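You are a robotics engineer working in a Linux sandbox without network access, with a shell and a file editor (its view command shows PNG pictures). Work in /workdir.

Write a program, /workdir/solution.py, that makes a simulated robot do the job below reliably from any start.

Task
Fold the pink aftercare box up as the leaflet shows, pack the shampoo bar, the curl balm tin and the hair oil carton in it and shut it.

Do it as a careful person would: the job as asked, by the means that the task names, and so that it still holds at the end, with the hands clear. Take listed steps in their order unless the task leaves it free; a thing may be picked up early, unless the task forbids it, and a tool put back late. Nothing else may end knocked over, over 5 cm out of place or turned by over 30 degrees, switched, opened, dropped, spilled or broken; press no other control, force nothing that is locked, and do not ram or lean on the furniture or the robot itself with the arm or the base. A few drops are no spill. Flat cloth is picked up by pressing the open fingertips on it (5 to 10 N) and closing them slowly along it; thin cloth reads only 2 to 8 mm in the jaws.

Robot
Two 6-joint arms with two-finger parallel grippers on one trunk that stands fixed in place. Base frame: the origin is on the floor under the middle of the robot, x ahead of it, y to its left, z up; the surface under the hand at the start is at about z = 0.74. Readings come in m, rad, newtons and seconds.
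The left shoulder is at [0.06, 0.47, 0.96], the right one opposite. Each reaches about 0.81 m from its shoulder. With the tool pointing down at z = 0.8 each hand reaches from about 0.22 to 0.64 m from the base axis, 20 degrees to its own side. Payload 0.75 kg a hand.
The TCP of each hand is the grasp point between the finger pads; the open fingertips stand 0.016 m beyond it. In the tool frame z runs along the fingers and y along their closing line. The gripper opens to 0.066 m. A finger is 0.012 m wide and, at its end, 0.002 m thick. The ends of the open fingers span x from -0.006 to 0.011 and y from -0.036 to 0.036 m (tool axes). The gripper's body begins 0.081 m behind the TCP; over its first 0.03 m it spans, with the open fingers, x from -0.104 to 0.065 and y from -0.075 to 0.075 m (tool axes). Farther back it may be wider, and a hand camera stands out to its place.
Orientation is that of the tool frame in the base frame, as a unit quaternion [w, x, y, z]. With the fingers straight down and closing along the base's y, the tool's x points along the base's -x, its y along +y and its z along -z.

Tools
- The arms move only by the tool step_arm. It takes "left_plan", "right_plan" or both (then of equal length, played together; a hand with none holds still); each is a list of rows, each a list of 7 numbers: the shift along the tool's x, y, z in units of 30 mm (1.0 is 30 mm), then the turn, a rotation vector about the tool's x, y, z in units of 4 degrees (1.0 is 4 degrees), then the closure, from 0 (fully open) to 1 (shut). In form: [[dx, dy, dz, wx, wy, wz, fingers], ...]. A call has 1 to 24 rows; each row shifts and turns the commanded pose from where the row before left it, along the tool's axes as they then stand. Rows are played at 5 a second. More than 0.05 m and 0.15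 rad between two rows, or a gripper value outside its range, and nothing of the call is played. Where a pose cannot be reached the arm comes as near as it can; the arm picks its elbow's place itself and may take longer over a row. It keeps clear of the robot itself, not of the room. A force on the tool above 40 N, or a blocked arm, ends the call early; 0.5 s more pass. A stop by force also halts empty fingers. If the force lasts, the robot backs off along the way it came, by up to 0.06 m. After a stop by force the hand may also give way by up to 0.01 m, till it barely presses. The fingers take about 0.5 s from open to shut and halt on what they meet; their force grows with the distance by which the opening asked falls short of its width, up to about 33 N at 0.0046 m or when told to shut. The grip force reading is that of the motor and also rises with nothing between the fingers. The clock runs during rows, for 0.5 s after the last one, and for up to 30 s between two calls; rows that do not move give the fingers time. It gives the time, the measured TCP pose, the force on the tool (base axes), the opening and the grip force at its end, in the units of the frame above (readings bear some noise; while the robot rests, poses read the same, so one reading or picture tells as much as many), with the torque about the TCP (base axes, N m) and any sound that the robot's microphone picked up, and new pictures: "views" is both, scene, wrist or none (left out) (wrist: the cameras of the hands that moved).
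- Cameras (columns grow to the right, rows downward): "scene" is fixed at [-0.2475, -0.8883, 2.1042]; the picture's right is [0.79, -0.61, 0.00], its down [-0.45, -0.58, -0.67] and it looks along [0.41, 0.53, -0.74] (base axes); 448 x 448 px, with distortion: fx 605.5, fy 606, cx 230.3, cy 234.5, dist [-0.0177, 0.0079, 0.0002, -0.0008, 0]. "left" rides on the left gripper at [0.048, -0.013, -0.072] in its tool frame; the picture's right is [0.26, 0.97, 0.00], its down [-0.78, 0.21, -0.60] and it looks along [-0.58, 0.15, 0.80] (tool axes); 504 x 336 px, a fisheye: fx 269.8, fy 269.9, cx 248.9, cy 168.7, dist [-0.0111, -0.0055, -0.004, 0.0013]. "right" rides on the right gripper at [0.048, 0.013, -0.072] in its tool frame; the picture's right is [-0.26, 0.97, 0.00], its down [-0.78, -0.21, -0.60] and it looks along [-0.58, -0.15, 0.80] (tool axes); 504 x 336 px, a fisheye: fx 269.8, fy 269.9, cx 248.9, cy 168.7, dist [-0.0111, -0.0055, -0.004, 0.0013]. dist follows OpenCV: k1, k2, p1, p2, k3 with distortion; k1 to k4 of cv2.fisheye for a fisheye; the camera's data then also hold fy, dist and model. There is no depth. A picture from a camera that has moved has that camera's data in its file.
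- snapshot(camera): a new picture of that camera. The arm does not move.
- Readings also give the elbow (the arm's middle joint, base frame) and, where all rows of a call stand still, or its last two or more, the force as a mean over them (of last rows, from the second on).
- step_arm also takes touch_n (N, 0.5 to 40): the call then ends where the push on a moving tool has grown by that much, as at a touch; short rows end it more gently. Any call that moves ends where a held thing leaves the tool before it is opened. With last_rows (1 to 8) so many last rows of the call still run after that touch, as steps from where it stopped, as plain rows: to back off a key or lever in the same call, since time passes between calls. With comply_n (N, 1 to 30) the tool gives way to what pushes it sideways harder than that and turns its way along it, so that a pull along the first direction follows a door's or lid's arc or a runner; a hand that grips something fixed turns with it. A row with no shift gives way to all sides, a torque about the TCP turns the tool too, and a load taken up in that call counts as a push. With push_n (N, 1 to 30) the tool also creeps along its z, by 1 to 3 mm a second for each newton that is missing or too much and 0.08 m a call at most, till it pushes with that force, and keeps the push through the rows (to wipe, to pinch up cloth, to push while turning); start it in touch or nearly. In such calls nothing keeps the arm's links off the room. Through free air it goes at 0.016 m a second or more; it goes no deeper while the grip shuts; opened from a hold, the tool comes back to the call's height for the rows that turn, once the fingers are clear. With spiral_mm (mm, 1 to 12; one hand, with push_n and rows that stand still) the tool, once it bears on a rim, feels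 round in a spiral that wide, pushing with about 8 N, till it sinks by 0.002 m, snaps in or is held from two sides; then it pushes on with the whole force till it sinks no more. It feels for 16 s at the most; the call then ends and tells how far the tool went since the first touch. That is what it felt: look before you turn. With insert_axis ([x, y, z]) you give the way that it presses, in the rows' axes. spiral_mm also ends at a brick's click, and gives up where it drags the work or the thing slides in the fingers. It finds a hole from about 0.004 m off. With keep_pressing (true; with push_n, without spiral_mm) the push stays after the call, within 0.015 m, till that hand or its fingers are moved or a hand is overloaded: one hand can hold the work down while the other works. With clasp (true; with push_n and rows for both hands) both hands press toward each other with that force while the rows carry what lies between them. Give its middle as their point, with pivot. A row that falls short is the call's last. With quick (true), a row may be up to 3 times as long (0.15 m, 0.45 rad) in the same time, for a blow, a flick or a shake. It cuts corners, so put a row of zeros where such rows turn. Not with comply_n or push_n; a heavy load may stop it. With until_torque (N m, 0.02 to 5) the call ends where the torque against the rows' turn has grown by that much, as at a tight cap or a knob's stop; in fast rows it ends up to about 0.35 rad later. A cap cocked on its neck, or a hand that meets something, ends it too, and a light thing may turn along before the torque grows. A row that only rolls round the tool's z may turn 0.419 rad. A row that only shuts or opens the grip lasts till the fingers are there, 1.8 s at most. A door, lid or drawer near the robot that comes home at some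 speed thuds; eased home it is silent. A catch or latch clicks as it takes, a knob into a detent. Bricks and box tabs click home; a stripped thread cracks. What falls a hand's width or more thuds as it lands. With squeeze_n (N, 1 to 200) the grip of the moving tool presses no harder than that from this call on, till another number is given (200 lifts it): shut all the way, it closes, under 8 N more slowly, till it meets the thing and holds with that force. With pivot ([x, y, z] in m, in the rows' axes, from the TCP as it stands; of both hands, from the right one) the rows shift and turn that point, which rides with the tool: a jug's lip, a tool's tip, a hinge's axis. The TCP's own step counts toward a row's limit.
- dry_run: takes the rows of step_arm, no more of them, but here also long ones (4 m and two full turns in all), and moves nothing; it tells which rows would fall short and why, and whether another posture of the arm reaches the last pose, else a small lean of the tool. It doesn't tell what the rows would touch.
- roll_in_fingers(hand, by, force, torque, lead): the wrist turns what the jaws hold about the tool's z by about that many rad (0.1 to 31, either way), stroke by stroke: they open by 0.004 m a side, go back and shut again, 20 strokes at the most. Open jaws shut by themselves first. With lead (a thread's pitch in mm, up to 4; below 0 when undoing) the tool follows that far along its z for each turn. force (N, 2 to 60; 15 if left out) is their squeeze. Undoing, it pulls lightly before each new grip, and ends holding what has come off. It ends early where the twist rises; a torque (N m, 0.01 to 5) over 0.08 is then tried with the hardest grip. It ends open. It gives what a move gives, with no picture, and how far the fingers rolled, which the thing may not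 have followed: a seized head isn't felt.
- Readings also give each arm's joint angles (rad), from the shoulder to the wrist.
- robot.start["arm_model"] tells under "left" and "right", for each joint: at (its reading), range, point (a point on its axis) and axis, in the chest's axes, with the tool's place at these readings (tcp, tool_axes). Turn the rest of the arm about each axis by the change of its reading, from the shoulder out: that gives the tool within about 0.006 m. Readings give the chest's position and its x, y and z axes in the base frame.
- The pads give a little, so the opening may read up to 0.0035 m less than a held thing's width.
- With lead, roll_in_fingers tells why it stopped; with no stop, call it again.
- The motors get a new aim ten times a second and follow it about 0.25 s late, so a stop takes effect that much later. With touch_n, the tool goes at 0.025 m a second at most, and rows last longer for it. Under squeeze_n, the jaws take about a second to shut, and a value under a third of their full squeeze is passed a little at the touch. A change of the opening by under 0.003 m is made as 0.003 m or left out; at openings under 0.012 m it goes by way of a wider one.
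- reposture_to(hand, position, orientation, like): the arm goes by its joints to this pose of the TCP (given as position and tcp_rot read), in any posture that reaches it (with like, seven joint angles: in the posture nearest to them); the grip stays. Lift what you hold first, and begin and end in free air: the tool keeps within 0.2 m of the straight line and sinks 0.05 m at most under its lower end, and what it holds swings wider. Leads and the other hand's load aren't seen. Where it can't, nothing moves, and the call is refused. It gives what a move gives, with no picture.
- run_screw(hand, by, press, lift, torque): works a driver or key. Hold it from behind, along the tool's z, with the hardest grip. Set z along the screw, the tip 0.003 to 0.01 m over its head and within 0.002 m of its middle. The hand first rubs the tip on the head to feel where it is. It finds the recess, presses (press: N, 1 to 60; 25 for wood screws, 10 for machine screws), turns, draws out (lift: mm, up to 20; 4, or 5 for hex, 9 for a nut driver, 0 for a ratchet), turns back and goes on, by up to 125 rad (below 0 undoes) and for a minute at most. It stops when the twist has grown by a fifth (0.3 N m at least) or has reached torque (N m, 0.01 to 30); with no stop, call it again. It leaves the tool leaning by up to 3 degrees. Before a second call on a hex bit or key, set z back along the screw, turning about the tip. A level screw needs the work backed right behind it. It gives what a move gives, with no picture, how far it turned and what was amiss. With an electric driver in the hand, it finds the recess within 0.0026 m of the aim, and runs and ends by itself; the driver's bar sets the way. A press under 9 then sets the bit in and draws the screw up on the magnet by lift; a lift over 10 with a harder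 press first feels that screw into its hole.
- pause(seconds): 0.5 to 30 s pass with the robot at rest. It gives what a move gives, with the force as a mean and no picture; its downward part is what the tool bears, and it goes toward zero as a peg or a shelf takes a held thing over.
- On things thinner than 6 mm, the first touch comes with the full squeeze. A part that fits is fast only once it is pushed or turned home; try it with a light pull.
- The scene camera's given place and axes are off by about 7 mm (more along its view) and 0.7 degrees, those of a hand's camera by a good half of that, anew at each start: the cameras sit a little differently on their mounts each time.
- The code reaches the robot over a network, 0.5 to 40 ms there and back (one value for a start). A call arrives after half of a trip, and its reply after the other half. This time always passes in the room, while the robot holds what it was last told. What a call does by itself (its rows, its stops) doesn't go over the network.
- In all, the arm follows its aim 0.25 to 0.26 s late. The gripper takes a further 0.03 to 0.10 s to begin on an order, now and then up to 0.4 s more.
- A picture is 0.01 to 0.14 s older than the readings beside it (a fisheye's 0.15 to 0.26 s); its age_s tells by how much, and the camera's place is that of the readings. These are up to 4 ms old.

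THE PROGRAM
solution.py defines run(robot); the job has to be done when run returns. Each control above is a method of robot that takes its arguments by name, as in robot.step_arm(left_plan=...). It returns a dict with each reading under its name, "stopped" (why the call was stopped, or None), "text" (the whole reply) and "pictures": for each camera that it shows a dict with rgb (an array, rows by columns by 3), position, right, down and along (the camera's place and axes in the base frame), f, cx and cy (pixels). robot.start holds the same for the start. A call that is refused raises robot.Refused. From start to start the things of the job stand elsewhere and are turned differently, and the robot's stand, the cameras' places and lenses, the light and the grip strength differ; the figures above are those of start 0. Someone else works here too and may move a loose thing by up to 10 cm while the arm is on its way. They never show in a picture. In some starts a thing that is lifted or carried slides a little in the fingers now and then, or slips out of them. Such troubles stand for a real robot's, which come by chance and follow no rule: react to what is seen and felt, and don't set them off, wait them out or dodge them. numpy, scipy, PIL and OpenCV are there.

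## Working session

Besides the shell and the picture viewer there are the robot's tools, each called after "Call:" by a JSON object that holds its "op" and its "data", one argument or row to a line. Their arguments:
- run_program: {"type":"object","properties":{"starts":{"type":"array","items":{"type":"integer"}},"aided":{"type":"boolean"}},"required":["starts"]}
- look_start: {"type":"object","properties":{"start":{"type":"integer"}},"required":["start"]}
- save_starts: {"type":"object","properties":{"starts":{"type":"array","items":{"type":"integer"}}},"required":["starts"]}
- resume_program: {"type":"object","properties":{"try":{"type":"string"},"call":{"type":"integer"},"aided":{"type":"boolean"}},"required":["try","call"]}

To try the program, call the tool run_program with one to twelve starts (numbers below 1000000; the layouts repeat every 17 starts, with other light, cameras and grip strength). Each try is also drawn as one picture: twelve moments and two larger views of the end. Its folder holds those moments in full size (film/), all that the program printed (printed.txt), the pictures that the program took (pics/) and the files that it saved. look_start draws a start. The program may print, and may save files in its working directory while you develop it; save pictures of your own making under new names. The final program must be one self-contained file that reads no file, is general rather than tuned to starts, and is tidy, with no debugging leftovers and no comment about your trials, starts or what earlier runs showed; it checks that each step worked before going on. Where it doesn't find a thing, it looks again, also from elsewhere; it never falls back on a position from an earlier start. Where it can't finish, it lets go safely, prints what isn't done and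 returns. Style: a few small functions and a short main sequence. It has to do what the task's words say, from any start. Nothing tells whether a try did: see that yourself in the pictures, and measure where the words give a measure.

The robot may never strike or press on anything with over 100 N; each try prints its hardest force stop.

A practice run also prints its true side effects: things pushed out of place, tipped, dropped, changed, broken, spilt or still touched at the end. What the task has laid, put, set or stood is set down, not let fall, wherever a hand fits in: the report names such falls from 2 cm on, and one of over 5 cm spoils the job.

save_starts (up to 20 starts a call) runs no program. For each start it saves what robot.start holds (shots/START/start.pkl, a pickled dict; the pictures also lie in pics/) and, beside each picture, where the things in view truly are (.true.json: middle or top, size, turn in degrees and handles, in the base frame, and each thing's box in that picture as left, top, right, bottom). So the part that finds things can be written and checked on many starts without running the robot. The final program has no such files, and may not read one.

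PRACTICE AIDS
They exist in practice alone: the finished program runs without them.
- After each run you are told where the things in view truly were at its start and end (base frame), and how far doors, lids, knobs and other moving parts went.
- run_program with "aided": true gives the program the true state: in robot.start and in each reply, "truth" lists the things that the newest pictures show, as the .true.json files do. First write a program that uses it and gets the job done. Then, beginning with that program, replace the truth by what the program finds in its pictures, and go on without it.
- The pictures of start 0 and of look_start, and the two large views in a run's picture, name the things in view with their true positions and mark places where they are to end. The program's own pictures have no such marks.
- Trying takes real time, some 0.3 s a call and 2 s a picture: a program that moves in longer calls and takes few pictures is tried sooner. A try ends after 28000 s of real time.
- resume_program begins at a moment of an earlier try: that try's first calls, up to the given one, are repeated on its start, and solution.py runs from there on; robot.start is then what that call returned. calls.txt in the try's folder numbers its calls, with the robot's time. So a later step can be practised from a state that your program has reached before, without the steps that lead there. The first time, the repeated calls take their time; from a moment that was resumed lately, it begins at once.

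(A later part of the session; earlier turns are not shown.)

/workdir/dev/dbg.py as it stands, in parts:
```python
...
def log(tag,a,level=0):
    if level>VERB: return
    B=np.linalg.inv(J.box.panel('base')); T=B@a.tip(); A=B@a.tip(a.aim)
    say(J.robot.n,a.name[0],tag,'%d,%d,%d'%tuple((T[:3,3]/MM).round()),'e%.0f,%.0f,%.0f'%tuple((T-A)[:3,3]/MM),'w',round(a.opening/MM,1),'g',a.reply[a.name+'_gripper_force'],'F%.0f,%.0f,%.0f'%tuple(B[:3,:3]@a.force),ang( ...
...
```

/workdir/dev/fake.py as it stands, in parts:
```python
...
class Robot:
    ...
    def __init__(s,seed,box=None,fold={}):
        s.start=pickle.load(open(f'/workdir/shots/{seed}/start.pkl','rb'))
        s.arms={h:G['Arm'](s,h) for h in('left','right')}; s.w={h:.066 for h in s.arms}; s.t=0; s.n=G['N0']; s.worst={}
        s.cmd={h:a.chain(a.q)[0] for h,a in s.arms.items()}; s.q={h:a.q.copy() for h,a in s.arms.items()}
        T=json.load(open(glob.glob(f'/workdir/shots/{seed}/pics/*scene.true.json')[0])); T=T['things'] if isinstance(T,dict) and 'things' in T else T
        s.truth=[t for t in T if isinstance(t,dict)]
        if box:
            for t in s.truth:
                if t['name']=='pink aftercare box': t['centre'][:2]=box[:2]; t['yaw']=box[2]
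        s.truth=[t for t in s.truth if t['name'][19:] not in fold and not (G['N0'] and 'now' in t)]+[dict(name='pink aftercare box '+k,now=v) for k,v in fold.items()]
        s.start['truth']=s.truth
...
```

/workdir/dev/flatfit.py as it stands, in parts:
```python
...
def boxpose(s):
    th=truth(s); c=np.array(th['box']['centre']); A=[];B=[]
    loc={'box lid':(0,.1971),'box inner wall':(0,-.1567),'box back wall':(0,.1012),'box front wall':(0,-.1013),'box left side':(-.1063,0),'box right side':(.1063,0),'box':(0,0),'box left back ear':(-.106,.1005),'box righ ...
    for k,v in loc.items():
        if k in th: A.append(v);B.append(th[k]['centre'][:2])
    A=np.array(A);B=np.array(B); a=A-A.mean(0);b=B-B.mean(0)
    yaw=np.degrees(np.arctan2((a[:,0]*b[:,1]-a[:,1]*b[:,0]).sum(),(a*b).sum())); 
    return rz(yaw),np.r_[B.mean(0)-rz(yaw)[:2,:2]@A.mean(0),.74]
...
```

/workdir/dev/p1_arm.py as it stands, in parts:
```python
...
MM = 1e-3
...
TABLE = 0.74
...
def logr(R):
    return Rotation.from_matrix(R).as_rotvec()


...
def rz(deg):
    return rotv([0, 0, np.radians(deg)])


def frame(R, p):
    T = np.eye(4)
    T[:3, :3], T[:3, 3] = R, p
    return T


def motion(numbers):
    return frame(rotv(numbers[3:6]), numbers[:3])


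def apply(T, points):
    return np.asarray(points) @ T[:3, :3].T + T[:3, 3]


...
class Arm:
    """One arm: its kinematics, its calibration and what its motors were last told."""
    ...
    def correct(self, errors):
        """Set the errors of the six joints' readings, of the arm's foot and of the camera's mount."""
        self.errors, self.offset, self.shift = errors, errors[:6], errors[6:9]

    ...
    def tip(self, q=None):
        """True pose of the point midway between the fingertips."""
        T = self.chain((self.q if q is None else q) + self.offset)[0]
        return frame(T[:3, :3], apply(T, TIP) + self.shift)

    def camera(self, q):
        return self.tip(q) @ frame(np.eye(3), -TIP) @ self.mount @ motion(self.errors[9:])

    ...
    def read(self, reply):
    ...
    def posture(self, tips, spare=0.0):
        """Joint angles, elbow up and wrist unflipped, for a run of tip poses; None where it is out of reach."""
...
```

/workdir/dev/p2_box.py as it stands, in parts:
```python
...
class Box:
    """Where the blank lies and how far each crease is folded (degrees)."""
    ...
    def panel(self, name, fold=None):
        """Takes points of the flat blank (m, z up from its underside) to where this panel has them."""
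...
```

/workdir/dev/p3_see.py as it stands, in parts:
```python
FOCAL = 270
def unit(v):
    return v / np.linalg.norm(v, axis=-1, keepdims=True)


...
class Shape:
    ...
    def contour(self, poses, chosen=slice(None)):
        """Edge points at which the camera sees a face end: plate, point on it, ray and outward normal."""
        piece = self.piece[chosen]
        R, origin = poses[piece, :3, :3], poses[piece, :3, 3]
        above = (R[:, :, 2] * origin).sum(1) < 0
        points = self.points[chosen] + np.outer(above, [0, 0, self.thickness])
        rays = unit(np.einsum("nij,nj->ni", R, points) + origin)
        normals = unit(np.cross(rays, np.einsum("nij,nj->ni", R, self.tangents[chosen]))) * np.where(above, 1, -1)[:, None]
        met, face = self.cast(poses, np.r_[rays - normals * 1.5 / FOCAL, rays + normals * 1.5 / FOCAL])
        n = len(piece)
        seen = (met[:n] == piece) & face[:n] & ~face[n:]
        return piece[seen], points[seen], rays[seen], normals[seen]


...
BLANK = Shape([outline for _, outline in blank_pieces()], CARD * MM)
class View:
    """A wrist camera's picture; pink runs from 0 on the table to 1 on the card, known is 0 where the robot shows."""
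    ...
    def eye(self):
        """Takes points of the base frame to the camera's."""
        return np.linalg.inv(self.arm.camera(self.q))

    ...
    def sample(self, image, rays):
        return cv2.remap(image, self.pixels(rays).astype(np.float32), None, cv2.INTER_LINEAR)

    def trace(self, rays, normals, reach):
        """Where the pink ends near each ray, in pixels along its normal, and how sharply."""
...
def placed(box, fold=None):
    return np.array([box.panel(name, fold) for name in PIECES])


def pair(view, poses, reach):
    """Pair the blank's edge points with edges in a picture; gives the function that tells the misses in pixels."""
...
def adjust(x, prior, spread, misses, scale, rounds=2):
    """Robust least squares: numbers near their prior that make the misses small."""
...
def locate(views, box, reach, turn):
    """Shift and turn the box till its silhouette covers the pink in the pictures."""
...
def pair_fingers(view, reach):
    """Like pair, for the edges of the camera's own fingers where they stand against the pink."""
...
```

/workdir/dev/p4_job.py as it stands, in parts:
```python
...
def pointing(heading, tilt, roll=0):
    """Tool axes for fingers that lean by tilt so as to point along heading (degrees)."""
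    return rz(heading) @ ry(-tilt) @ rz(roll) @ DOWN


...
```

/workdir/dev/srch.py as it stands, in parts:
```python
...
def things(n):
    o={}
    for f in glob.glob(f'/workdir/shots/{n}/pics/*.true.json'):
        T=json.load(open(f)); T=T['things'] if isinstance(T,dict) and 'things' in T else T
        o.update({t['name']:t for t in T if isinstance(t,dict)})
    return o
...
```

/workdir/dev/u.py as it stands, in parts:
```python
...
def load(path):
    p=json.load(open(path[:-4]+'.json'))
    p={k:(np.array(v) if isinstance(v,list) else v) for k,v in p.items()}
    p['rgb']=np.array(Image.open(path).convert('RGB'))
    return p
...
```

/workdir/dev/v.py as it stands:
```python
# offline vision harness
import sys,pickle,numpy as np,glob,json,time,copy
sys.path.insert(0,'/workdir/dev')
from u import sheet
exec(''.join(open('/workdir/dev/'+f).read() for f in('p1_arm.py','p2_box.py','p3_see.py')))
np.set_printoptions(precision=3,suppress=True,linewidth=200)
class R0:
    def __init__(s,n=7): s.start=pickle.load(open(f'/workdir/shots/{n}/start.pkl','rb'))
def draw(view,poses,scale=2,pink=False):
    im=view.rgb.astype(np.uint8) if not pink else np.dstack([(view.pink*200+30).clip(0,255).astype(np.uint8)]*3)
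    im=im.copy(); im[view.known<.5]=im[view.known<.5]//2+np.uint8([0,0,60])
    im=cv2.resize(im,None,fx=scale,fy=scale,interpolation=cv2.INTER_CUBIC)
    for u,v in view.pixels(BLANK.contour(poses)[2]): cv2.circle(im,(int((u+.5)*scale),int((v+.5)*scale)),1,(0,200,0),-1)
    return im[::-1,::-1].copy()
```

View /tmp/a.png

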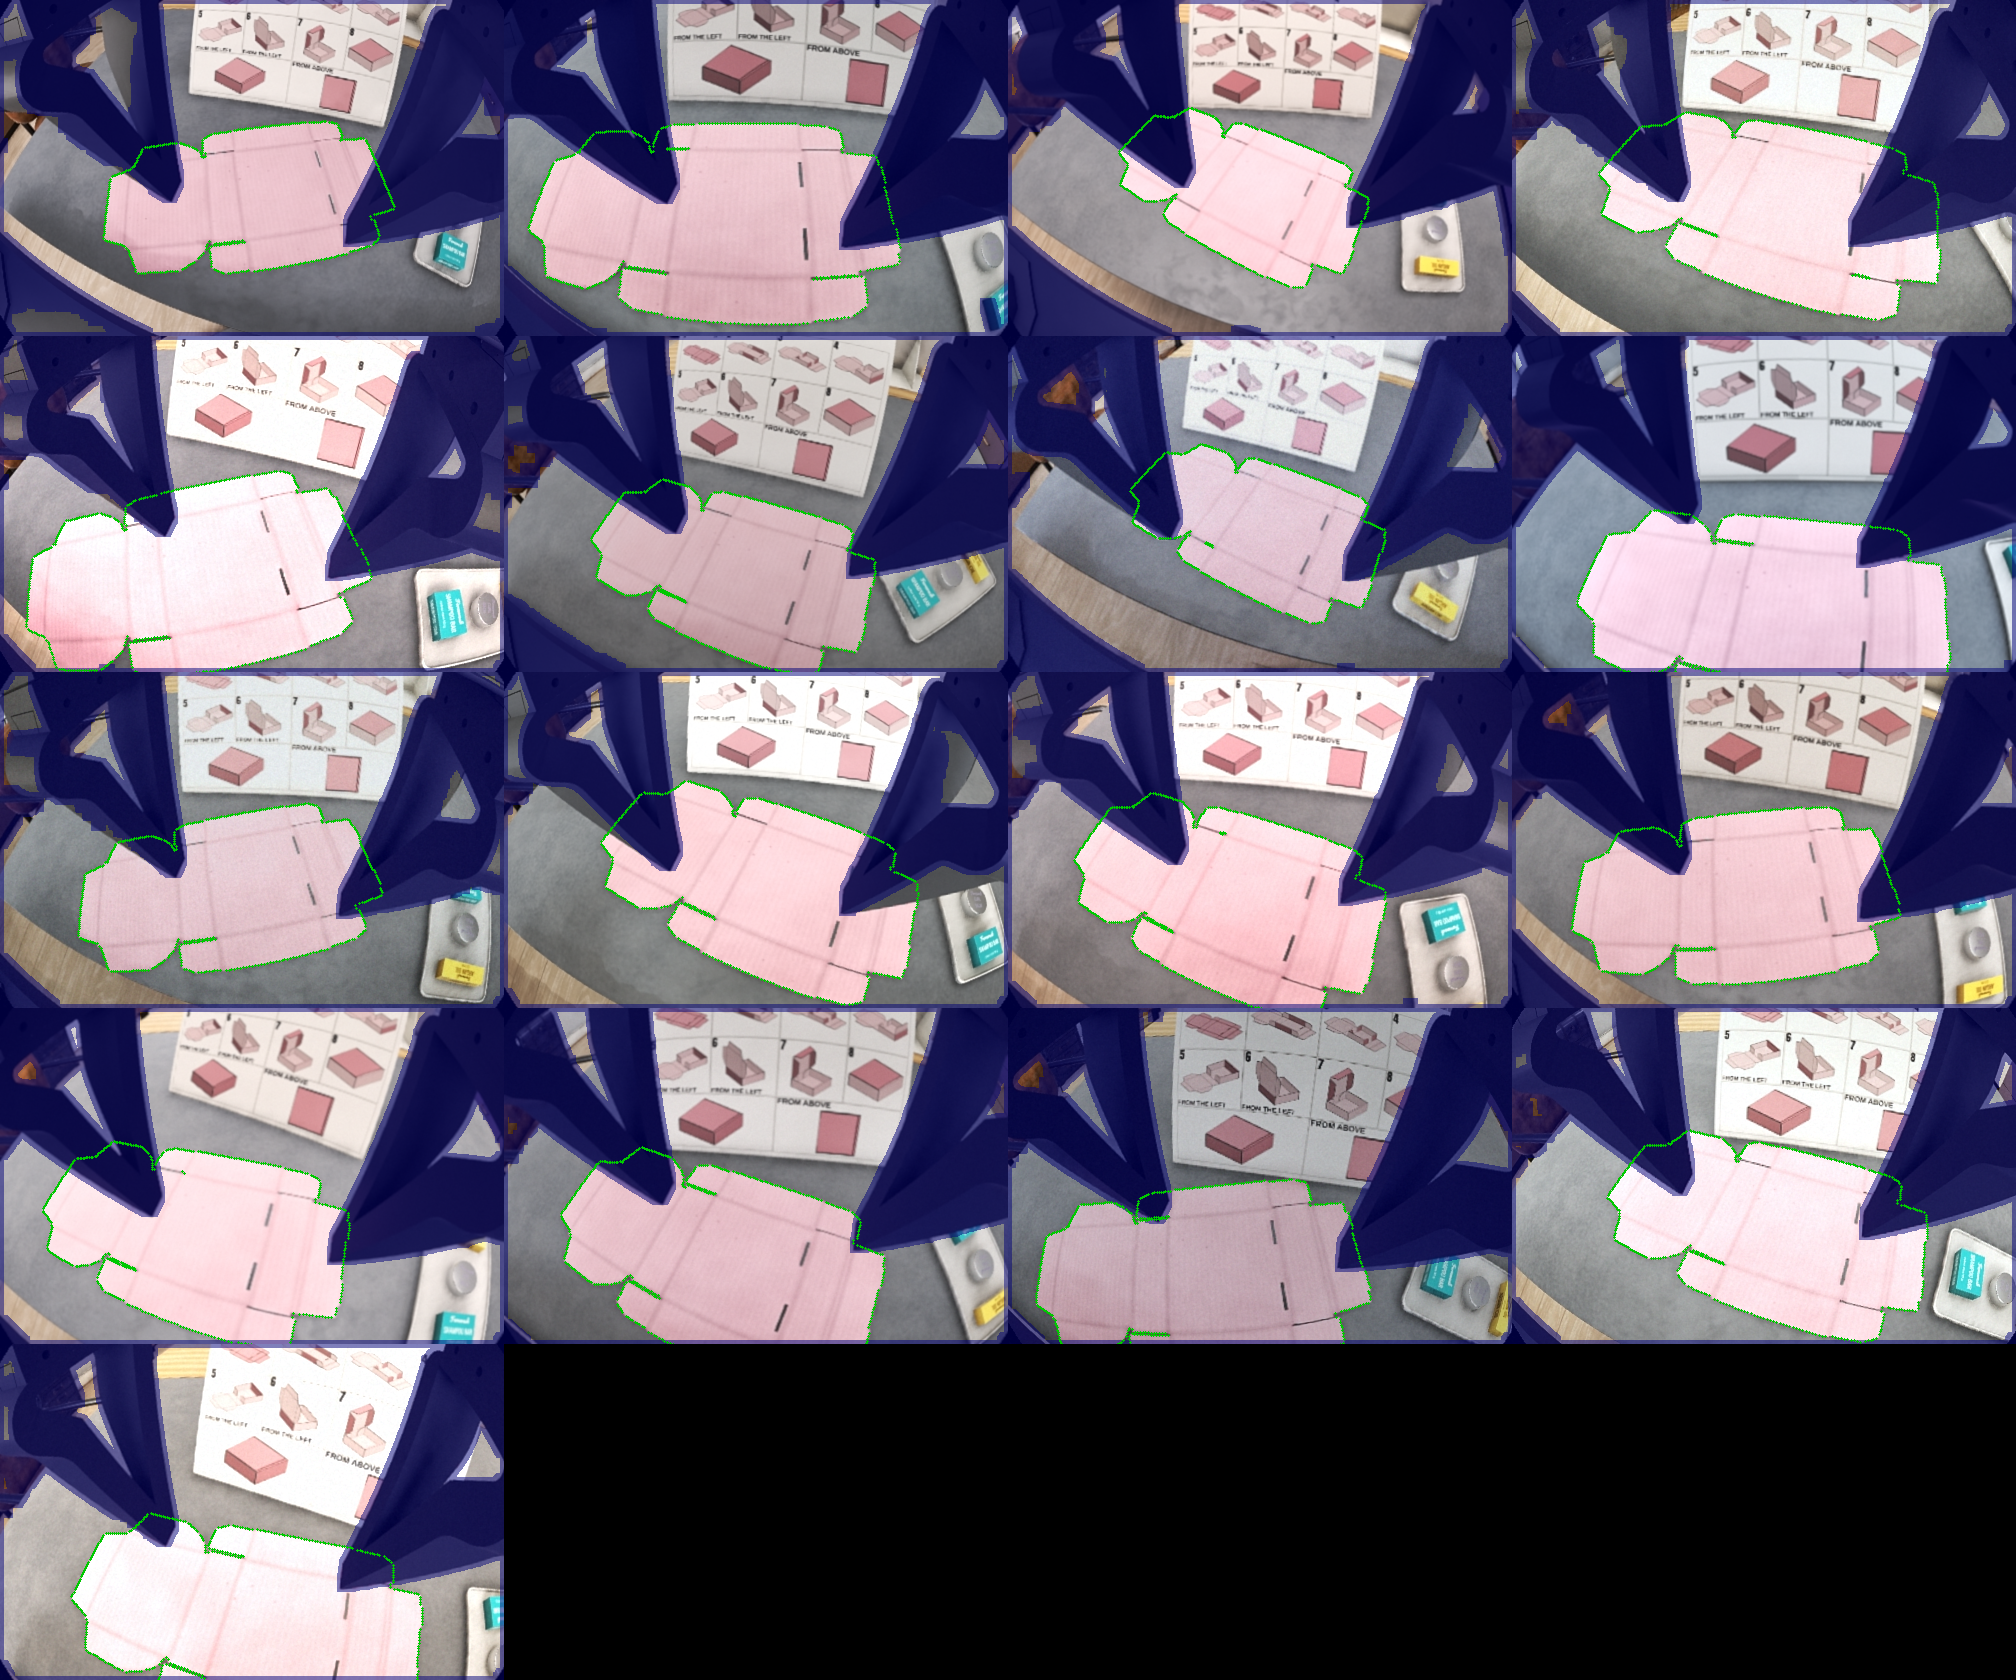

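```bash
cd /workdir/dev; cat >> p3_see.py <<'E'


def pair_roughly(view, box):
    """Find the flat blank in one picture, however far the camera is from where it is read to be."""
    locate([view], box, 0.15, 48)
    poses, x = view.eye() @ placed(box), np.zeros(6)
    for reach in (20, 12, 6, 3):
        misses = pair(view, motion(x) @ poses, reach)
        x = adjust(x, 0 * x, np.repeat([0.03, 0.08], 3), lambda x: misses(motion(x) @ poses), reach / 5)
    close = np.abs(misses(motion(x) @ poses)) < 1
    return misses if close.sum() > 80 and close.mean() > 0.8 else None


def calibrate(arm, box, pairs, box_spread):
    """Find the arm's errors from pictures of the flat blank, each paired with its edges."""
    spread = np.r_[np.repeat([0.04, 0.005, 0.004, 0.005], [6, 3, 3, 3]), box_spread * np.array([1, 1, 200])]
    prior = np.r_[np.zeros(15), box.x, box.y, box.yaw]

    def misses(x):
        arm.correct(x[:15])
        box.x, box.y, box.yaw = x[15:]
        poses = placed(box)
        return np.concatenate([blank(view.eye() @ poses) for view, blank in pairs] + [finger() for finger in fingers])

    x = np.r_[arm.errors, prior[15:]]
    for reach in (20, 12, 6, 3, 2):
        fingers = [pair_fingers(view, reach) for view, _ in pairs]
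        x = adjust(x, prior, spread, misses, reach / 4)
    return np.median(np.abs(misses(x)))
E
cat > /tmp/t.py <<'E'
exec(open('/workdir/dev/v.py').read())
import flatfit
for s in (7,1):
  L=pickle.load(open(f'/workdir/runs/003_start{s}/log.pkl','rb')); rb=R0(s); Rb,tb=flatfit.boxpose(s)
  for sub in (slice(None),slice(0,None,2),slice(1,None,2)):
    box=Box(.42,.11,10)
    for H in ('left','right'):
        a=Arm(rb,H); pairs=[]; t=time.time()
        for h,pc,Rc,g,r in [l for l in L if l[0]==H and l[4].get('pictures') and l[3]==0][sub]:
            a.read(r); v=View(a,(box.x,box.y)); b=copy.copy(box); m=pair_roughly(v,b)
            if m: 
                pairs.append((v,m))
                if len(pairs)==1 and H=='left': box=b
        e=calibrate(a,box,pairs,.05 if H=='left' else 1e-4)
        print(s,H[0],len(pairs),round(e,2),np.degrees(a.offset).round(2),(a.errors[6:12]*1e3).round(1),np.degrees(a.errors[12:]).round(2),'box',np.round([box.x-tb[0],box.y-tb[1]],4)*1e3,round(box.yaw-np.degrees(np.arctan2(Rb[1,0],Rb[0,0])),2),round(time.time()-t,1))
        qs=[[.8,.45,1.3,0,1.3,.8],[.7,.4,1.4,.6,1.0,2.3],[.9,.6,1.2,-.5,1.5,-1]] if H=='left' else [[-1.1,.7,.9,0,.9,0],[-.4,.3,1.6,0,1.2,1]]
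        print('      tips',[(apply(np.linalg.inv(box.panel('base')),a.tip(np.array(q))[:3,3])*1e3).round(1) for q in qs])
E
python3 /tmp/t.py
```

```text
7 l 14 0.24 [ 0.35  0.71 -0.36 -3.9   1.67  1.9 ] [ 0.  -0.3  1.6  4.4 -3.4 -2. ] [-0.2  0.   0.2] box [0.2 6.3] 0.58 5.0
      tips [array([ 34.6,  48. , 193.3]), array([ 27.1, -27.4, 223.7]), array([ 77.3,  87.6, 186.1])]
7 r 8 0.23 [ 1.39  0.8  -0.54 -3.3   1.07 -1.69] [7.8 5.  1.1 4.6 1.1 3.3] [ 0.04 -0.06  0.05] box [0.2 6.3] 0.58 3.2
      tips [array([ -115.9, -1119.3,   221.5]), array([  19.9, -710. ,  174.5])]
7 l 8 0.23 [ 0.34  0.65 -0.18 -3.89  1.6   1.69] [-0.  -0.3  2.   4.3 -3.5 -2.2] [-0.2   0.08  0.01] box [-0.4  7. ] 0.57 2.9
      tips [array([ 34.9,  47.8, 193.3]), array([ 27.4, -27.6, 223.7]), array([ 77.6,  87.4, 186.2])]
7 r 4 0.17 [ 1.32  0.83 -0.6  -3.25  1.11 -1.73] [5.9 6.1 1.6 4.4 0.8 4. ] [-0.07 -0.1  -0.01] box [-0.4  6.9] 0.57 1.8
      tips [array([ -117.4, -1119.1,   222.2]), array([  18.9, -709.8,  175.2])]
7 l 6 0.24 [ 0.55  0.69 -0.4  -3.9   1.67  1.96] [-0.1 -0.4  1.9  4.1 -3.5 -1.4] [-0.17  0.05  0.15] box [-0.8  4.6] 0.51 2.5
      tips [array([ 34.4,  48.3, 194.1]), array([ 26.7, -27.1, 224.5]), array([ 77.2,  87.8, 186.8])]
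7 r 4 0.2 [ 1.31  1.34 -1.2  -3.34  1.23 -1.69] [4.6 2.1 3.2 4.3 1.1 4. ] [ 0.06 -0.01  0.07] box [-0.8  4.6] 0.51 1.6
      tips [array([ -117. , -1122.3,   222.1]), array([  20.5, -712.8,  175.9])]
1 l 15 0.26 [-0.14  0.25 -0.08  1.64 -1.01 -0.85] [ 0.   0.1  0.8 -0.9  2.9  1.8] [-0.31  0.11  0.29] box [-0.3 -3.7] -0.62 5.1
      tips [array([ 50.2,  70.9, 195.7]), array([ 43.8,  -0.2, 237.6]), array([ 96.1, 109.6, 175.9])]
1 r 9 0.17 [-1.27  0.26  0.03  2.43 -0.13 -2.09] [-3.8 -3.2  2.9 -2.1  4.   8.6] [-0.19  0.05  0.21] box [-0.3 -3.7] -0.62 3.2
      tips [array([ -257.3, -1064.7,   228.2]), array([ -58.7, -671. ,  178. ])]
1 l 8 0.23 [-0.17  0.3  -0.05  1.67 -1.03 -0.9 ] [ 0.   0.1  0.9 -0.6  3.   1.3] [-0.3   0.06  0.16] box [-0.6 -3.4] -0.56 2.9
      tips [array([ 50.5,  70.7, 195.2]), array([ 44.1,  -0.5, 237.2]), array([ 96.5, 109.4, 175.5])]
1 r 5 0.18 [-1.01  0.04  0.28  2.45 -0.31 -1.91] [-1.8 -4.1  2.2 -2.1  4.2  8.6] [-0.08  0.06  0.19] box [-0.6 -3.4] -0.56 1.9
      tips [array([ -253.5, -1065.2,   228.5]), array([ -56.7, -670.7,  177.7])]
1 l 7 0.26 [-0.23  0.25 -0.16  1.62 -0.98 -0.93] [ 0.1  0.1  0.7 -1.2  2.8  2.2] [-0.31  0.2   0.33] box [ 0.9 -3.6] -0.59 2.5
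      tips [array([ 49.9,  71.3, 196. ]), array([ 43.5,   0.1, 238. ]), array([ 95.8, 110. , 176.3])]
1 r 4 0.16 [-1.16 -0.57  0.89  2.39 -0.08 -1.92] [ 0.6 -0.8 -1.3 -1.8  4.   7.3] [-0.29  0.12  0.17] box [ 0.9 -3.6] -0.59 1.6
      tips [array([ -253.8, -1059.9,   226.9]), array([ -58.4, -666.3,  175.6])]
```

```bash
cd /workdir/dev; cat > /tmp/t.py <<'E'
exec(open('/workdir/dev/srch.py').read()); exec(open('/workdir/dev/p3_see.py').read())
np.set_printoptions(precision=2,suppress=True,linewidth=200)
def viewpoint(target,heading,tilt,roll,distance):
    R=pointing(heading,tilt,roll); return frame(R,target-R@(distance*unit(np.array([-.4,0,1]))+[.045,0,-.088]))
lay=[(things(n)['pink aftercare box'],[t for k,t in things(n).items() if 'leaflet' in k]) for n in range(17)]
print([ (np.round(t['centre'][:2],2).tolist(),int(t['yaw'])) for t,l in lay])
V={a.name:View(a,(.4,.1 if a is LA else -.2)) for a in (LA,RA)}
def cam(a,q,e): a.correct(e); T=a.camera(q); a.correct(np.zeros(15)); return T
def info(a,q,box):
    v=V[a.name]; v.q=q; P=v.eye()@placed(box); pc,pt,ray,n=BLANK.contour(P)
    ok=v.sample(v.known,ray[:,None])[:,0]>.9
    if ok.sum()<150: return None
    X=(np.einsum('nij,nj->ni',P[pc,:3,:3],pt)+P[pc,:3,3])[ok]; n=n[ok]; d=np.linalg.norm(X,axis=1)[:,None]
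    Jc=FOCAL*np.c_[n,np.cross(X,n)]/d; C=np.linalg.inv(Jc.T@Jc/1.0)+np.diag([.0003**2]*3+[.0015**2]*3)
    def rel(x):
        b=frame(rz(box.yaw+np.degrees(x[17])),[box.x+x[15],box.y+x[16],TABLE]); return np.linalg.inv(cam(a,q,x[:15]))@b
    T0=np.linalg.inv(rel(np.zeros(18))); J=np.array([np.r_[(D:=rel(e*1e-5)@T0)[:3,3],logr(D[:3,:3])]*1e5 for e in np.eye(18)]).T
    return J.T@np.linalg.inv(C)@J
def tipJ(a,q,box):
    def f(x):
        a.correct(x[:15]); p=a.tip(q)[:3,3]; a.correct(np.zeros(15)); return apply(np.linalg.inv(frame(rz(box.yaw+np.degrees(x[17])),[box.x+x[15],box.y+x[16],TABLE])),p)
    return np.array([(f(e*1e-5)-f(e*0))*1e5 for e in np.eye(18)]).T
for a in (LA,RA):
    box=Box(.42,.12,8) if a is LA else Box(.385,.18,0)
    boxes=[Box(*t['centre'][:2],t['yaw']) for t,l in lay] if a is LA else [Box(.385,.17,0),Box(.385,.25,0)]
    W=[((.43,.18),0,0,90),((.43,.18),180,42,90),((.33,.18),0,42,90),((.37,.12),-90,36,90),((.43,0),-130,35,90),((.37,.3),-90,42,90),((.48,.25),0,0,0),((.28,.1),90,0,0)] if a is LA else [((.385,0),62,32,0),((.385,-.02),90,42,-90),((.33,0),90,0,-90),((.36,0),90,38,-90),((.41,.08),60,25,0)]
    Js=[tipJ(a,q[0],box) for p,h,t,r in W if (q:=a.posture([frame(pointing(h,t,r),[*p,.76])])) is not None]; print(len(Js),len(W))
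    C=[]
    for c in itertools.product((0,60,120) if a is LA else (-70,0),range(-180,180,45),(0,20,40),(0,90,180,-90),(.24,.34)):
        if c[2]==0 and c[3]: continue
        ok=True
        for b in [box]+boxes:
            T=viewpoint(apply(b.panel('base'),[-.02,c[0]*MM,0]),*c[1:]); q=a.posture([T],.2)
            if q is None or T[2,3]<.86 or q[0][4]<.35: ok=False;break
            P=apply(T,np.array([(x,y,z) for x in(-.115,.065) for y in(-.075,.075) for z in(-.1,-.24)]+[(0,0,0)])); Pb=apply(np.linalg.inv(b.panel('base')),P)
            if (Pb[:,0]>.11+.5*Pb[:,2]).any() or ((P[:,0]<.2)&(P[:,2]<1.0)).any(): ok=False;break
            if b is box: q0=q[0]
        if ok and (I:=info(a,q0,box)) is not None: C.append((c,I,q0))
    print(len(C),'cands')
    sp=np.r_[np.repeat([.04,.005,.0005,.004],[6,3,3,3]),np.array([1,1,3])*(.05 if a is LA else 1e-4)]; A=np.diag(1/sp**2); S=[]
    def cost(A): Ci=np.linalg.inv(A); return np.mean([np.trace(J@Ci@J.T) for J in Js])**.5*1e3
    for k in range(9):
        c,I,q=min(C,key=lambda e:cost(A+e[1])+9*(e[0] in S)); A=A+I; S.append(c); print(c,q,round(cost(A),2))
E
python3 /tmp/t.py
```

```text
[([0.46, 0.05], 24), ([0.37, 0.03], 13), ([0.45, 0.15], -11), ([0.44, -0.01], -6), ([0.42, 0.08], 31), ([0.39, 0.11], -8), ([0.47, 0.1], -11), ([0.38, 0.06], 5), ([0.48, 0.14], 24), ([0.5, 0.21], -8), ([0.44, 0.23], -9), ([0.42, 0.18], 24), ([0.43, 0.19], -2), ([0.39, 0.11], -11), ([0.38, 0.16], 21), ([0.45, 0.12], -6), ([0.41, 0.21], -2)]
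6 8
77 cands
(0, -90, 20, 180, 0.24) [0.67 0.38 1.65 0.35 0.92 2.06] 5.61
(120, 0, 20, -90, 0.34) [ 0.74 -0.36  2.29 -0.28  0.97 -0.7 ] 1.53
(0, -90, 40, 90, 0.34) [ 0.25 -0.08  2.32  0.89  0.93 -0.31] 1.01
(120, 90, 20, -90, 0.24) [ 0.9   0.45  1.58 -0.22  1.39  0.97] 0.84
(120, -180, 20, 90, 0.24) [ 0.41  0.55  1.42  0.14  1.5  -1.19] 0.75
(120, -90, 40, 180, 0.24) [0.12 0.18 2.17 0.92 0.94 1.07] 0.67
(120, 90, 20, 180, 0.24) [ 0.77  0.43  1.57 -0.25  1.4  -0.72] 0.63
(60, -45, 20, 90, 0.34) [ 0.96 -0.15  2.09 -0.08  0.86  1.78] 0.6
(0, -90, 40, 180, 0.24) [0.44 0.3  1.97 0.96 0.79 1.33] 0.56
5 5
10 cands
(0, 90, 40, 0, 0.34) [ 0.79  0.46  1.72  0.89  0.62 -1.45] 3.13
(0, 90, 40, 90, 0.34) [ 0.76  0.7   1.12  0.63  0.91 -2.67] 1.62
(-70, 90, 20, -90, 0.34) [1.08 0.47 1.25 0.18 1.12 1.03] 1.05
(-70, 90, 40, 180, 0.24) [0.9  0.62 1.41 0.72 0.65 1.99] 0.9
(-70, 90, 40, 0, 0.34) [ 0.66  0.34  1.93  0.99  0.65 -1.66] 0.82
(-70, 45, 20, 90, 0.34) [ 1.03  0.48  1.23 -0.09  1.09 -1.3 ] 0.75
(-70, 90, 40, -90, 0.34) [0.92 0.21 1.93 0.81 0.57 0.31] 0.72
(0, 90, 40, -90, 0.34) [1.01 0.37 1.68 0.67 0.58 0.54] 0.7
(-70, 90, 20, 0, 0.34) [ 0.86  0.43  1.41  0.26  1.05 -0.81] 0.69
```

```bash
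cd /workdir/runs; ls 032_start7; for r in 025 032 036 037; do echo == $r; cut -c1-130 ${r}_start7/log.txt | head -48; done
```

```text
calls.txt
film
film.png
log.pkl
log.txt
pics
printed.txt
solution.py
== 025
11 l slid 21,132,3 e-2,-12,-0 w 50.0 g 0.0 F2,-6,7 (390 157 0 y2 t0)
12 l slid 24,145,3 e-2,-10,-0 w 50.1 g 0.3 F2,-7,7 (391 168 1 y2 t0)
15   pic 0 (391 170 1 y2 t0) peak 19
55 l off 104,1,61 e-0,1,-3 w 65.9 g 0.0 F-0,-0,-3 (382 172 1 y2 t0) rsi:40
56   pic 1 (382 172 1 y2 t0) rsi:40 peak 29
72 l off 95,3,63 e0,3,-2 w 65.9 g 0.0 F1,-0,-3 (367 176 1 y0 t0) rsi:70 rfe:-1 rbe:-1
73   pic 2 (367 176 1 y0 t0) rsi:70 rfe:-1 rbe:-1 peak 25
88 l off 86,1,63 e4,1,-1 w 65.9 g 0.1 F-0,-1,-3 (364 177 1 y0 t0) rsi:76
89   pic 3 (364 177 1 y0 t0) rsi:76 rfe:-1 peak 24
97 l slid 13,27,3 e-8,-6,-0 w 50.5 g 1.4 F-6,0,10 (376 183 0 y0 t0)
98 l slid 21,33,3 e-8,-7,-0 w 50.4 g 1.4 F-6,-0,7 (383 188 0 y0 t0)
101   pic 4 (383 189 1 y1 t0) rsi:76 rfe:-1 peak 18
139 l off -107,1,63 e-2,1,-1 w 65.9 g 0.1 F-0,-1,-4 (387 187 1 y0 t0) lsi:66
140   pic 5 (387 187 1 y0 t0) rsi:75 lsi:66 peak 38
157 l off -81,-3,63 e0,-3,-1 w 65.1 g 0.0 F0,0,-4 (396 183 1 y0 t0) lsi:76 lfe:-1 lbe:-1
158   pic 6 (396 183 1 y0 t0) rsi:75 lsi:76 lfe:-1 lbe:-1 peak 29
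SIDES DONE 158
166 l slid -5,24,3 e6,-3,0 w 49.6 g 0.1 F8,-3,8 (393 184 0 y0 t0)
167 l slid -10,27,3 e7,-3,0 w 49.6 g 0.1 F6,-4,8 (389 186 0 y0 t0)
170   pic 7 (387 188 1 y0 t0) rsi:75 lsi:76 lfe:-1 lbe:-1 peak 15
176 r holds -60,-166,8 e2,2,5 w 0.0 g 25.7 F-1,-4,10 (388 190 1 y0 t0)
flip -1 [[0.36, 0.57, 1.69, 0.09, 0.88, -1.23], [0.53, 0.63, 1.57, 0.09, 0.94, 1.76]] [1]
182 l pinched 81,119,27 e-1,2,-5 w 2.1 g 17.8 F2,0,1 (387 191 1 y0 t0) rsi:88
184 l turned 70,36,30 e1,4,-3 w 2.8 g 17.0 F-4,5,2 (390 190 2 y-1 t1) rsi:86 rbe:157 bw:-1
186 l left 41,73,80 e0,0,-3 w 30.0 g 0.1 F-1,-0,-3 (387 191 1 y0 t0) rsi:76 rbe:83
187   pic 8 (387 191 1 y0 t0) rsi:76 lsi:76 rbe:83 lfe:-1 lbe:-1 peak 19
flip -1 [[0.74, 0.97, 0.91, 0.1, 1.25, 2.29], [0.64, 0.74, 1.36, 0.09, 1.04, -0.64]] [1]
192 l pinched 82,-117,27 e-0,1,-6 w 2.1 g 17.5 F2,-2,0 (386 191 1 y1 t0) rsi:88 rfe:1 bw:0
194 l turned 67,-32,32 e-2,-0,-1 w 2.5 g 17.0 F-5,2,0 (389 190 3 y0 t1) rsi:86 rfe:157 fw:-1 iw:1
196 l left 40,-72,80 e-0,1,-3 w 29.5 g 0.1 F2,-2,-4 (387 191 1 y0 t0) rsi:76 rfe:83
197   pic 9 (387 191 1 y0 t0) rsi:76 lsi:76 rfe:83 rbe:83 lfe:-1 lbe:-1 peak 11
204 STOP stopped in row 3 (right hand): the force on the tool passed its limit at 76 N (the readings are from after the stop); the
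== 032
169 l jaws 20 64 -66,1,14 e-0,1,-0 w 63.8 g 0.1 F-5,4,20 (398 181 0 y0 t0) rsi:75 lsi:81 lfe:-1 lbe:-1
170 l jaws 42 56 -56,1,21 e1,1,-1 w 53.8 g 0.1 F-5,4,19 (398 181 0 y0 t0) lsi:106
171 l jaws 42 26 -52,2,12 e-7,2,0 w 24.6 g 0.0 F-10,6,26 (399 181 0 y0 t0) lsi:136 lfe:-5 lbe:-5
172 l jaws 42 20 -50,2,10 e-7,2,1 w 20.7 g 5.2 F-11,6,23 (400 181 0 y0 t0) lsi:143 lfe:-18 lbe:-18
173 l jaws 42 17 -49,1,10 e-7,1,1 w 17.8 g 5.6 F-11,6,26 (400 180 0 y0 t0) lsi:148 lfe:-30 lbe:-30
174 l jaws 42 14 -47,0,8 e-6,0,1 w 14.6 g 2.2 F-7,4,25 (402 179 0 y0 t0) lsi:154 lfe:-54 lbe:-54
175 l jaws 42 40 -49,-2,16 e1,-2,-1 w 38.1 g 0.1 F1,-2,19 (409 177 0 y1 t0) lsi:114 lfe:-24 lbe:-24
176 l jaws 42 42 -50,-2,17 e1,-2,-0 w 40.5 g 0.1 F2,-1,16 (409 177 0 y1 t0) lsi:111
177 l upright -67,-3,4 e1,-3,0 w 64.7 g 0.1 F-0,1,14 (410 177 0 y1 t0) lsi:86
178 l off -66,-4,65 e2,-4,1 w 65.2 g 0.1 F2,-2,-4 (409 178 1 y1 t0)
179   pic 0 (409 178 1 y1 t0) rsi:75 lsi:86 lfe:-24 lbe:-24 peak 29
187 l jaws 20 64 66,0,14 e0,-0,-0 w 64.1 g 0.0 F5,-4,19 (409 178 0 y1 t0) rsi:81
188 l jaws 42 56 55,-1,21 e-2,-1,-1 w 53.2 g 0.1 F5,-2,17 (409 178 0 y1 t0) rsi:106
189 l jaws 42 26 47,0,12 e2,0,1 w 26.0 g 3.4 F6,-3,15 (409 178 0 y1 t0) rsi:139 rfe:-9 rbe:-9
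190 STOP stopped in row 3 (left hand): the held thing left the tool; the commanded pose is now the measured one
MISHAP stopped in row 3 (left hand): the held thing left the tool; the commanded pose is now the measured one
190 l after 48,1,14 e0,0,0 w 20.3 g 2.2 F-0,1,4 (407 179 0 y0 t0) rsi:142 rfe:-15 rbe:-16
191 l jaws 42 20 46,1,12 e3,1,2 w 21.3 g 6.0 F2,1,13 (406 179 0 y0 t0) rsi:144
192 l jaws 42 17 46,1,13 e4,1,4 w 18.8 g 5.0 F4,-2,13 (406 179 0 y0 t0) rfe:-16 rbe:-17
193 l jaws 42 12 47,1,14 e7,1,7 w 14.4 g 7.0 F5,-0,14 (405 179 0 y0 t0) rsi:145 rfe:-19 rbe:-19
194 l jaws 42 40 49,2,16 e-1,2,0 w 38.5 g 0.0 F2,0,12 (403 180 0 y0 t0) rsi:118 rfe:-4 rbe:-4
195 l jaws 42 42 51,2,18 e0,2,1 w 42.1 g 0.2 F-1,1,9 (403 179 0 y0 t0) rsi:114
196 l upright 66,3,3 e-3,3,-1 w 65.9 g 0.0 F-4,4,4 (400 179 0 y0 t0) rsi:84
197 l off 71,-2,68 e2,-2,4 w 65.9 g 0.2 F1,-2,-3 (400 179 1 y0 t0)
198   pic 1 (400 179 1 y0 t0) rsi:84 lsi:86 rfe:-4 rbe:-4 lfe:-24 peak 20
OVER 198
== 036
207 r holds -60,-167,6 e0,1,0 w 0.0 g 25.2 F-3,-4,11 (401 181 1 y0 t0) rsi:84 rfe:-4 rbe:-4 lfe:-24 lbe:-24
212 l pinched 86,-113,31 e0,2,-2 w 2.1 g 17.1 F3,-1,3 (399 182 1 y1 t0) rsi:88 lsi:86 rfe:-3
214 l turned 71,-31,33 e1,2,-1 w 2.2 g 16.3 F-5,4,0 (407 180 2 y-2 t1) rsi:90 rfe:158 fw:-3 iw:1
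216 l left 42,-73,81 e-0,0,-2 w 30.0 g 0.1 F-0,-0,-3 (405 181 1 y-1 t0) rsi:83 rfe:81 fw:0 iw:0
217   pic 0 (405 181 1 y-1 t0) rsi:83 lsi:86 rfe:81 rbe:-4 lfe:-24 lbe:-24 peak 14
222 l pinched 85,116,32 e-1,0,-1 w 2.1 g 17.2 F-0,0,1 (405 181 1 y-1 t0) rsi:87
224 l turned 70,34,34 e0,1,0 w 2.2 g 16.5 F-4,2,0 (407 181 1 y-1 t0) rbe:160
226 l left 42,73,82 e-0,-1,-1 w 30.0 g 0.1 F1,-0,-4 (405 181 1 y-1 t0) rsi:85 rbe:83
227   pic 1 (405 181 1 y-1 t0) rsi:85 lsi:86 rfe:81 rbe:83 lfe:-24 lbe:-24 peak 13
233 r holds 61,-169,6 e1,-1,-0 w 0.0 g 25.6 F3,2,8 (404 179 1 y-1 t0)
238 l pinched -101,112,31 e-1,1,-2 w 2.1 g 17.3 F-0,-0,4 (406 180 1 y-1 t0)
240 l turned -69,31,34 e0,-2,0 w 2.1 g 17.9 F4,-3,-4 (405 180 2 y-1 t0) lbe:161
242 l left -41,75,80 e1,1,-3 w 30.1 g 0.1 F0,1,-3 (404 179 1 y-1 t0) lbe:82
243   pic 2 (404 179 1 y-1 t0) rsi:85 lsi:87 rfe:81 rbe:83 lbe:82 peak 11
248 l pinched -101,-111,28 e-1,1,-5 w 2.1 g 17.4 F-2,2,1 (404 179 1 y-1 t0) lsi:87
250 l turned -70,-38,32 e-0,-5,-2 w 2.2 g 16.6 F5,-7,-3 (401 178 2 y0 t1) lfe:156 fw:-4 iw:2 bw:1
252 l left -43,-74,82 e-0,-1,-1 w 29.5 g 0.1 F1,-1,-4 (403 179 1 y-1 t0) lsi:85 lfe:81 fw:0 iw:0 bw:-0
253   pic 3 (403 179 1 y-1 t0) rsi:85 lsi:85 rfe:81 rbe:83 lfe:81 lbe:82 peak 12
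EARS 255
== 037
282 l off 3,-152,60 e3,1,-4 w 65.9 g 0.1 F1,-0,-4 (403 182 1 y-2 t0) rsi:85 lsi:85 rfe:79 rbe:83 lfe:80 lbe:82 wt:9 iw:4
283   pic 0 (403 182 1 y-2 t0) rsi:85 lsi:85 rfe:79 rbe:83 lfe:80 lbe:82 wt:9 iw:4 peak 31
LIFTED 283
289 l holds -1,46,3 e-1,-0,-1 w 0.0 g 25.7 F0,-2,11 (403 182 0 y-1 t0)
295 r raise 93 1 -1,-150,18 e-1,1,-1 w 49.8 g 0.1 F-4,-5,2 (403 182 0 y-1 t0)
296 r raise 87 27 -2,-146,38 e-2,-1,-7 w 49.8 g 0.6 F1,-0,-5 (403 182 0 y-1 t0) fw:7 wt:14 iw:8
297 r raise 73 49 -2,-135,58 e-2,-4,-9 w 50.0 g 1.1 F1,-0,-6 (403 182 0 y-1 t0) fw:14 wt:21 iw:13
298 r raise 54 67 0,-114,82 e-0,-2,-3 w 50.0 g 1.5 F-6,-7,1 (403 182 0 y-1 t0) fw:34 wt:23 iw:14
299 r raise 31 80 2,-92,95 e2,-3,-3 w 50.0 g 1.6 F-6,-8,1 (403 182 0 y-1 t0) rsi:82 lsi:84 rfe:81 lfe:82 fw:52
300 r raise -8 79 4,-52,96 e4,-2,-1 w 49.8 g 0.6 F-5,-9,2 (403 182 0 y-1 t0) rsi:81 lsi:82 rfe:88 lfe:88 fw:84 wt:20 iw:12
301 r raise -22 71 4,-37,92 e4,-1,2 w 49.8 g 0.1 F-7,-11,3 (403 182 0 y-1 t0) rfe:96 lfe:97 fw:91 wt:27 iw:16
302 r raise -28 62 4,-30,85 e4,0,5 w 49.7 g 0.0 F-8,-11,4 (403 182 0 y-1 t0) rfe:105 lfe:108 fw:93 wt:42 iw:19
303 r off 0,-188,114 e-0,-1,-4 w 49.8 g 0.0 F6,5,-3 (403 182 0 y-1 t0) rfe:81 lfe:81 fw:47 wt:18 iw:7
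305   pic 1 (401 184 1 y-2 t0) rsi:80 lsi:82 rfe:81 rbe:83 lfe:81 lbe:82 fw:46 wt:18 iw:7 peak 15
315 l slid -55,-83,3 e8,8,0 w 49.1 g 0.1 F-1,7,11 (352 91 0 y-4 t0) fw:44
316 l slid -61,-91,3 e10,8,0 w 49.0 g 0.0 F-0,7,10 (346 83 0 y-4 t0)
319   pic 2 (345 83 1 y-4 t0) rsi:80 lsi:82 rfe:81 rbe:82 lfe:80 lbe:82 fw:44 wt:17 iw:7 peak 17
DRAGGED 319
325 l holds 2,46,3 e2,0,-1 w 0.0 g 25.1 F2,-1,15 (345 83 0 y-4 t0)
329 r curl 15 70 3,-112,54 e3,-1,-1 w 48.9 g 0.0 F-3,-5,3 (345 83 0 y-4 t0) lsi:81 rfe:85 lfe:86 fw:72
330 r curl -19 70 4,-79,54 e4,-2,-2 w 48.6 g 0.0 F-3,-9,3 (345 83 0 y-4 t0) rsi:80 rfe:103 lfe:105 fw:92 wt:31 iw:12
331 r curl -30 61 6,-67,47 e6,-1,2 w 51.5 g 0.2 F-2,-8,5 (345 83 0 y-4 t0) rfe:114 lfe:118 fw:94 wt:47 iw:17
332 r curl -30 52 6,-66,46 e6,2,5 w 51.5 g 0.1 F-5,-11,10 (345 83 0 y-4 t0) lsi:79 rfe:116 lfe:117 wt:56 iw:18
333 r curl -27 43 6,-63,51 e6,7,14 w 41.2 g 0.2 F-4,-9,13 (345 83 0 y-4 t0) lsi:80 rfe:121 lfe:119 wt:57 iw:19
334 r curl -22 34 7,-61,53 e7,11,21 w 37.7 g 0.0 F-5,-11,18 (345 84 0 y-4 t0) wt:58
335 r curl -15 29 7,-65,51 e7,10,21 w 27.9 g 4.1 F-1,-3,17 (345 84 0 y-4 t0) rsi:89 lsi:88 rfe:108 lfe:89 fw:85 wt:81
336 r curl -9 28 7,-66,51 e7,10,21 w 19.5 g 4.1 F-2,-5,17 (345 84 0 y-4 t0) lsi:89 rfe:92 lfe:91 fw:88 wt:86 iw:16
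337   pic 3 (345 84 0 y-4 t0) rsi:89 lsi:89 rfe:92 rbe:82 lfe:91 lbe:82 fw:88 wt:86 iw:16 peak 22
CURLED 337
338 r pinch 7,-66,50 e7,7,21 w 16.5 g 10.1 F-4,-10,20 (345 84 0 y-4 t0) rfe:94 lfe:93 fw:91 wt:87 iw:14
339 r pinch hard 9,-67,51 e9,7,26 w 0.0 g 22.4 F-3,-9,26 (345 84 0 y-4 t0) rsi:90 lsi:90 wt:93 iw:6
340 r open 9,-65,52 e9,10,21 w 29.8 g 0.0 F7,11,11 (345 84 0 y-4 t0) rfe:89 lfe:89 fw:75 wt:94 iw:11
341 r up 2,-75,79 e2,-0,-3 w 30.0 g 0.1 F1,2,-4 (345 84 0 y-4 t0) lsi:88 lfe:88 fw:71 wt:62 iw:9
342   pic 4 (345 84 0 y-4 t0) rsi:90 lsi:88 rfe:88 rbe:82 lfe:88 lbe:82 fw:71 wt:62 iw:9 peak 28
```

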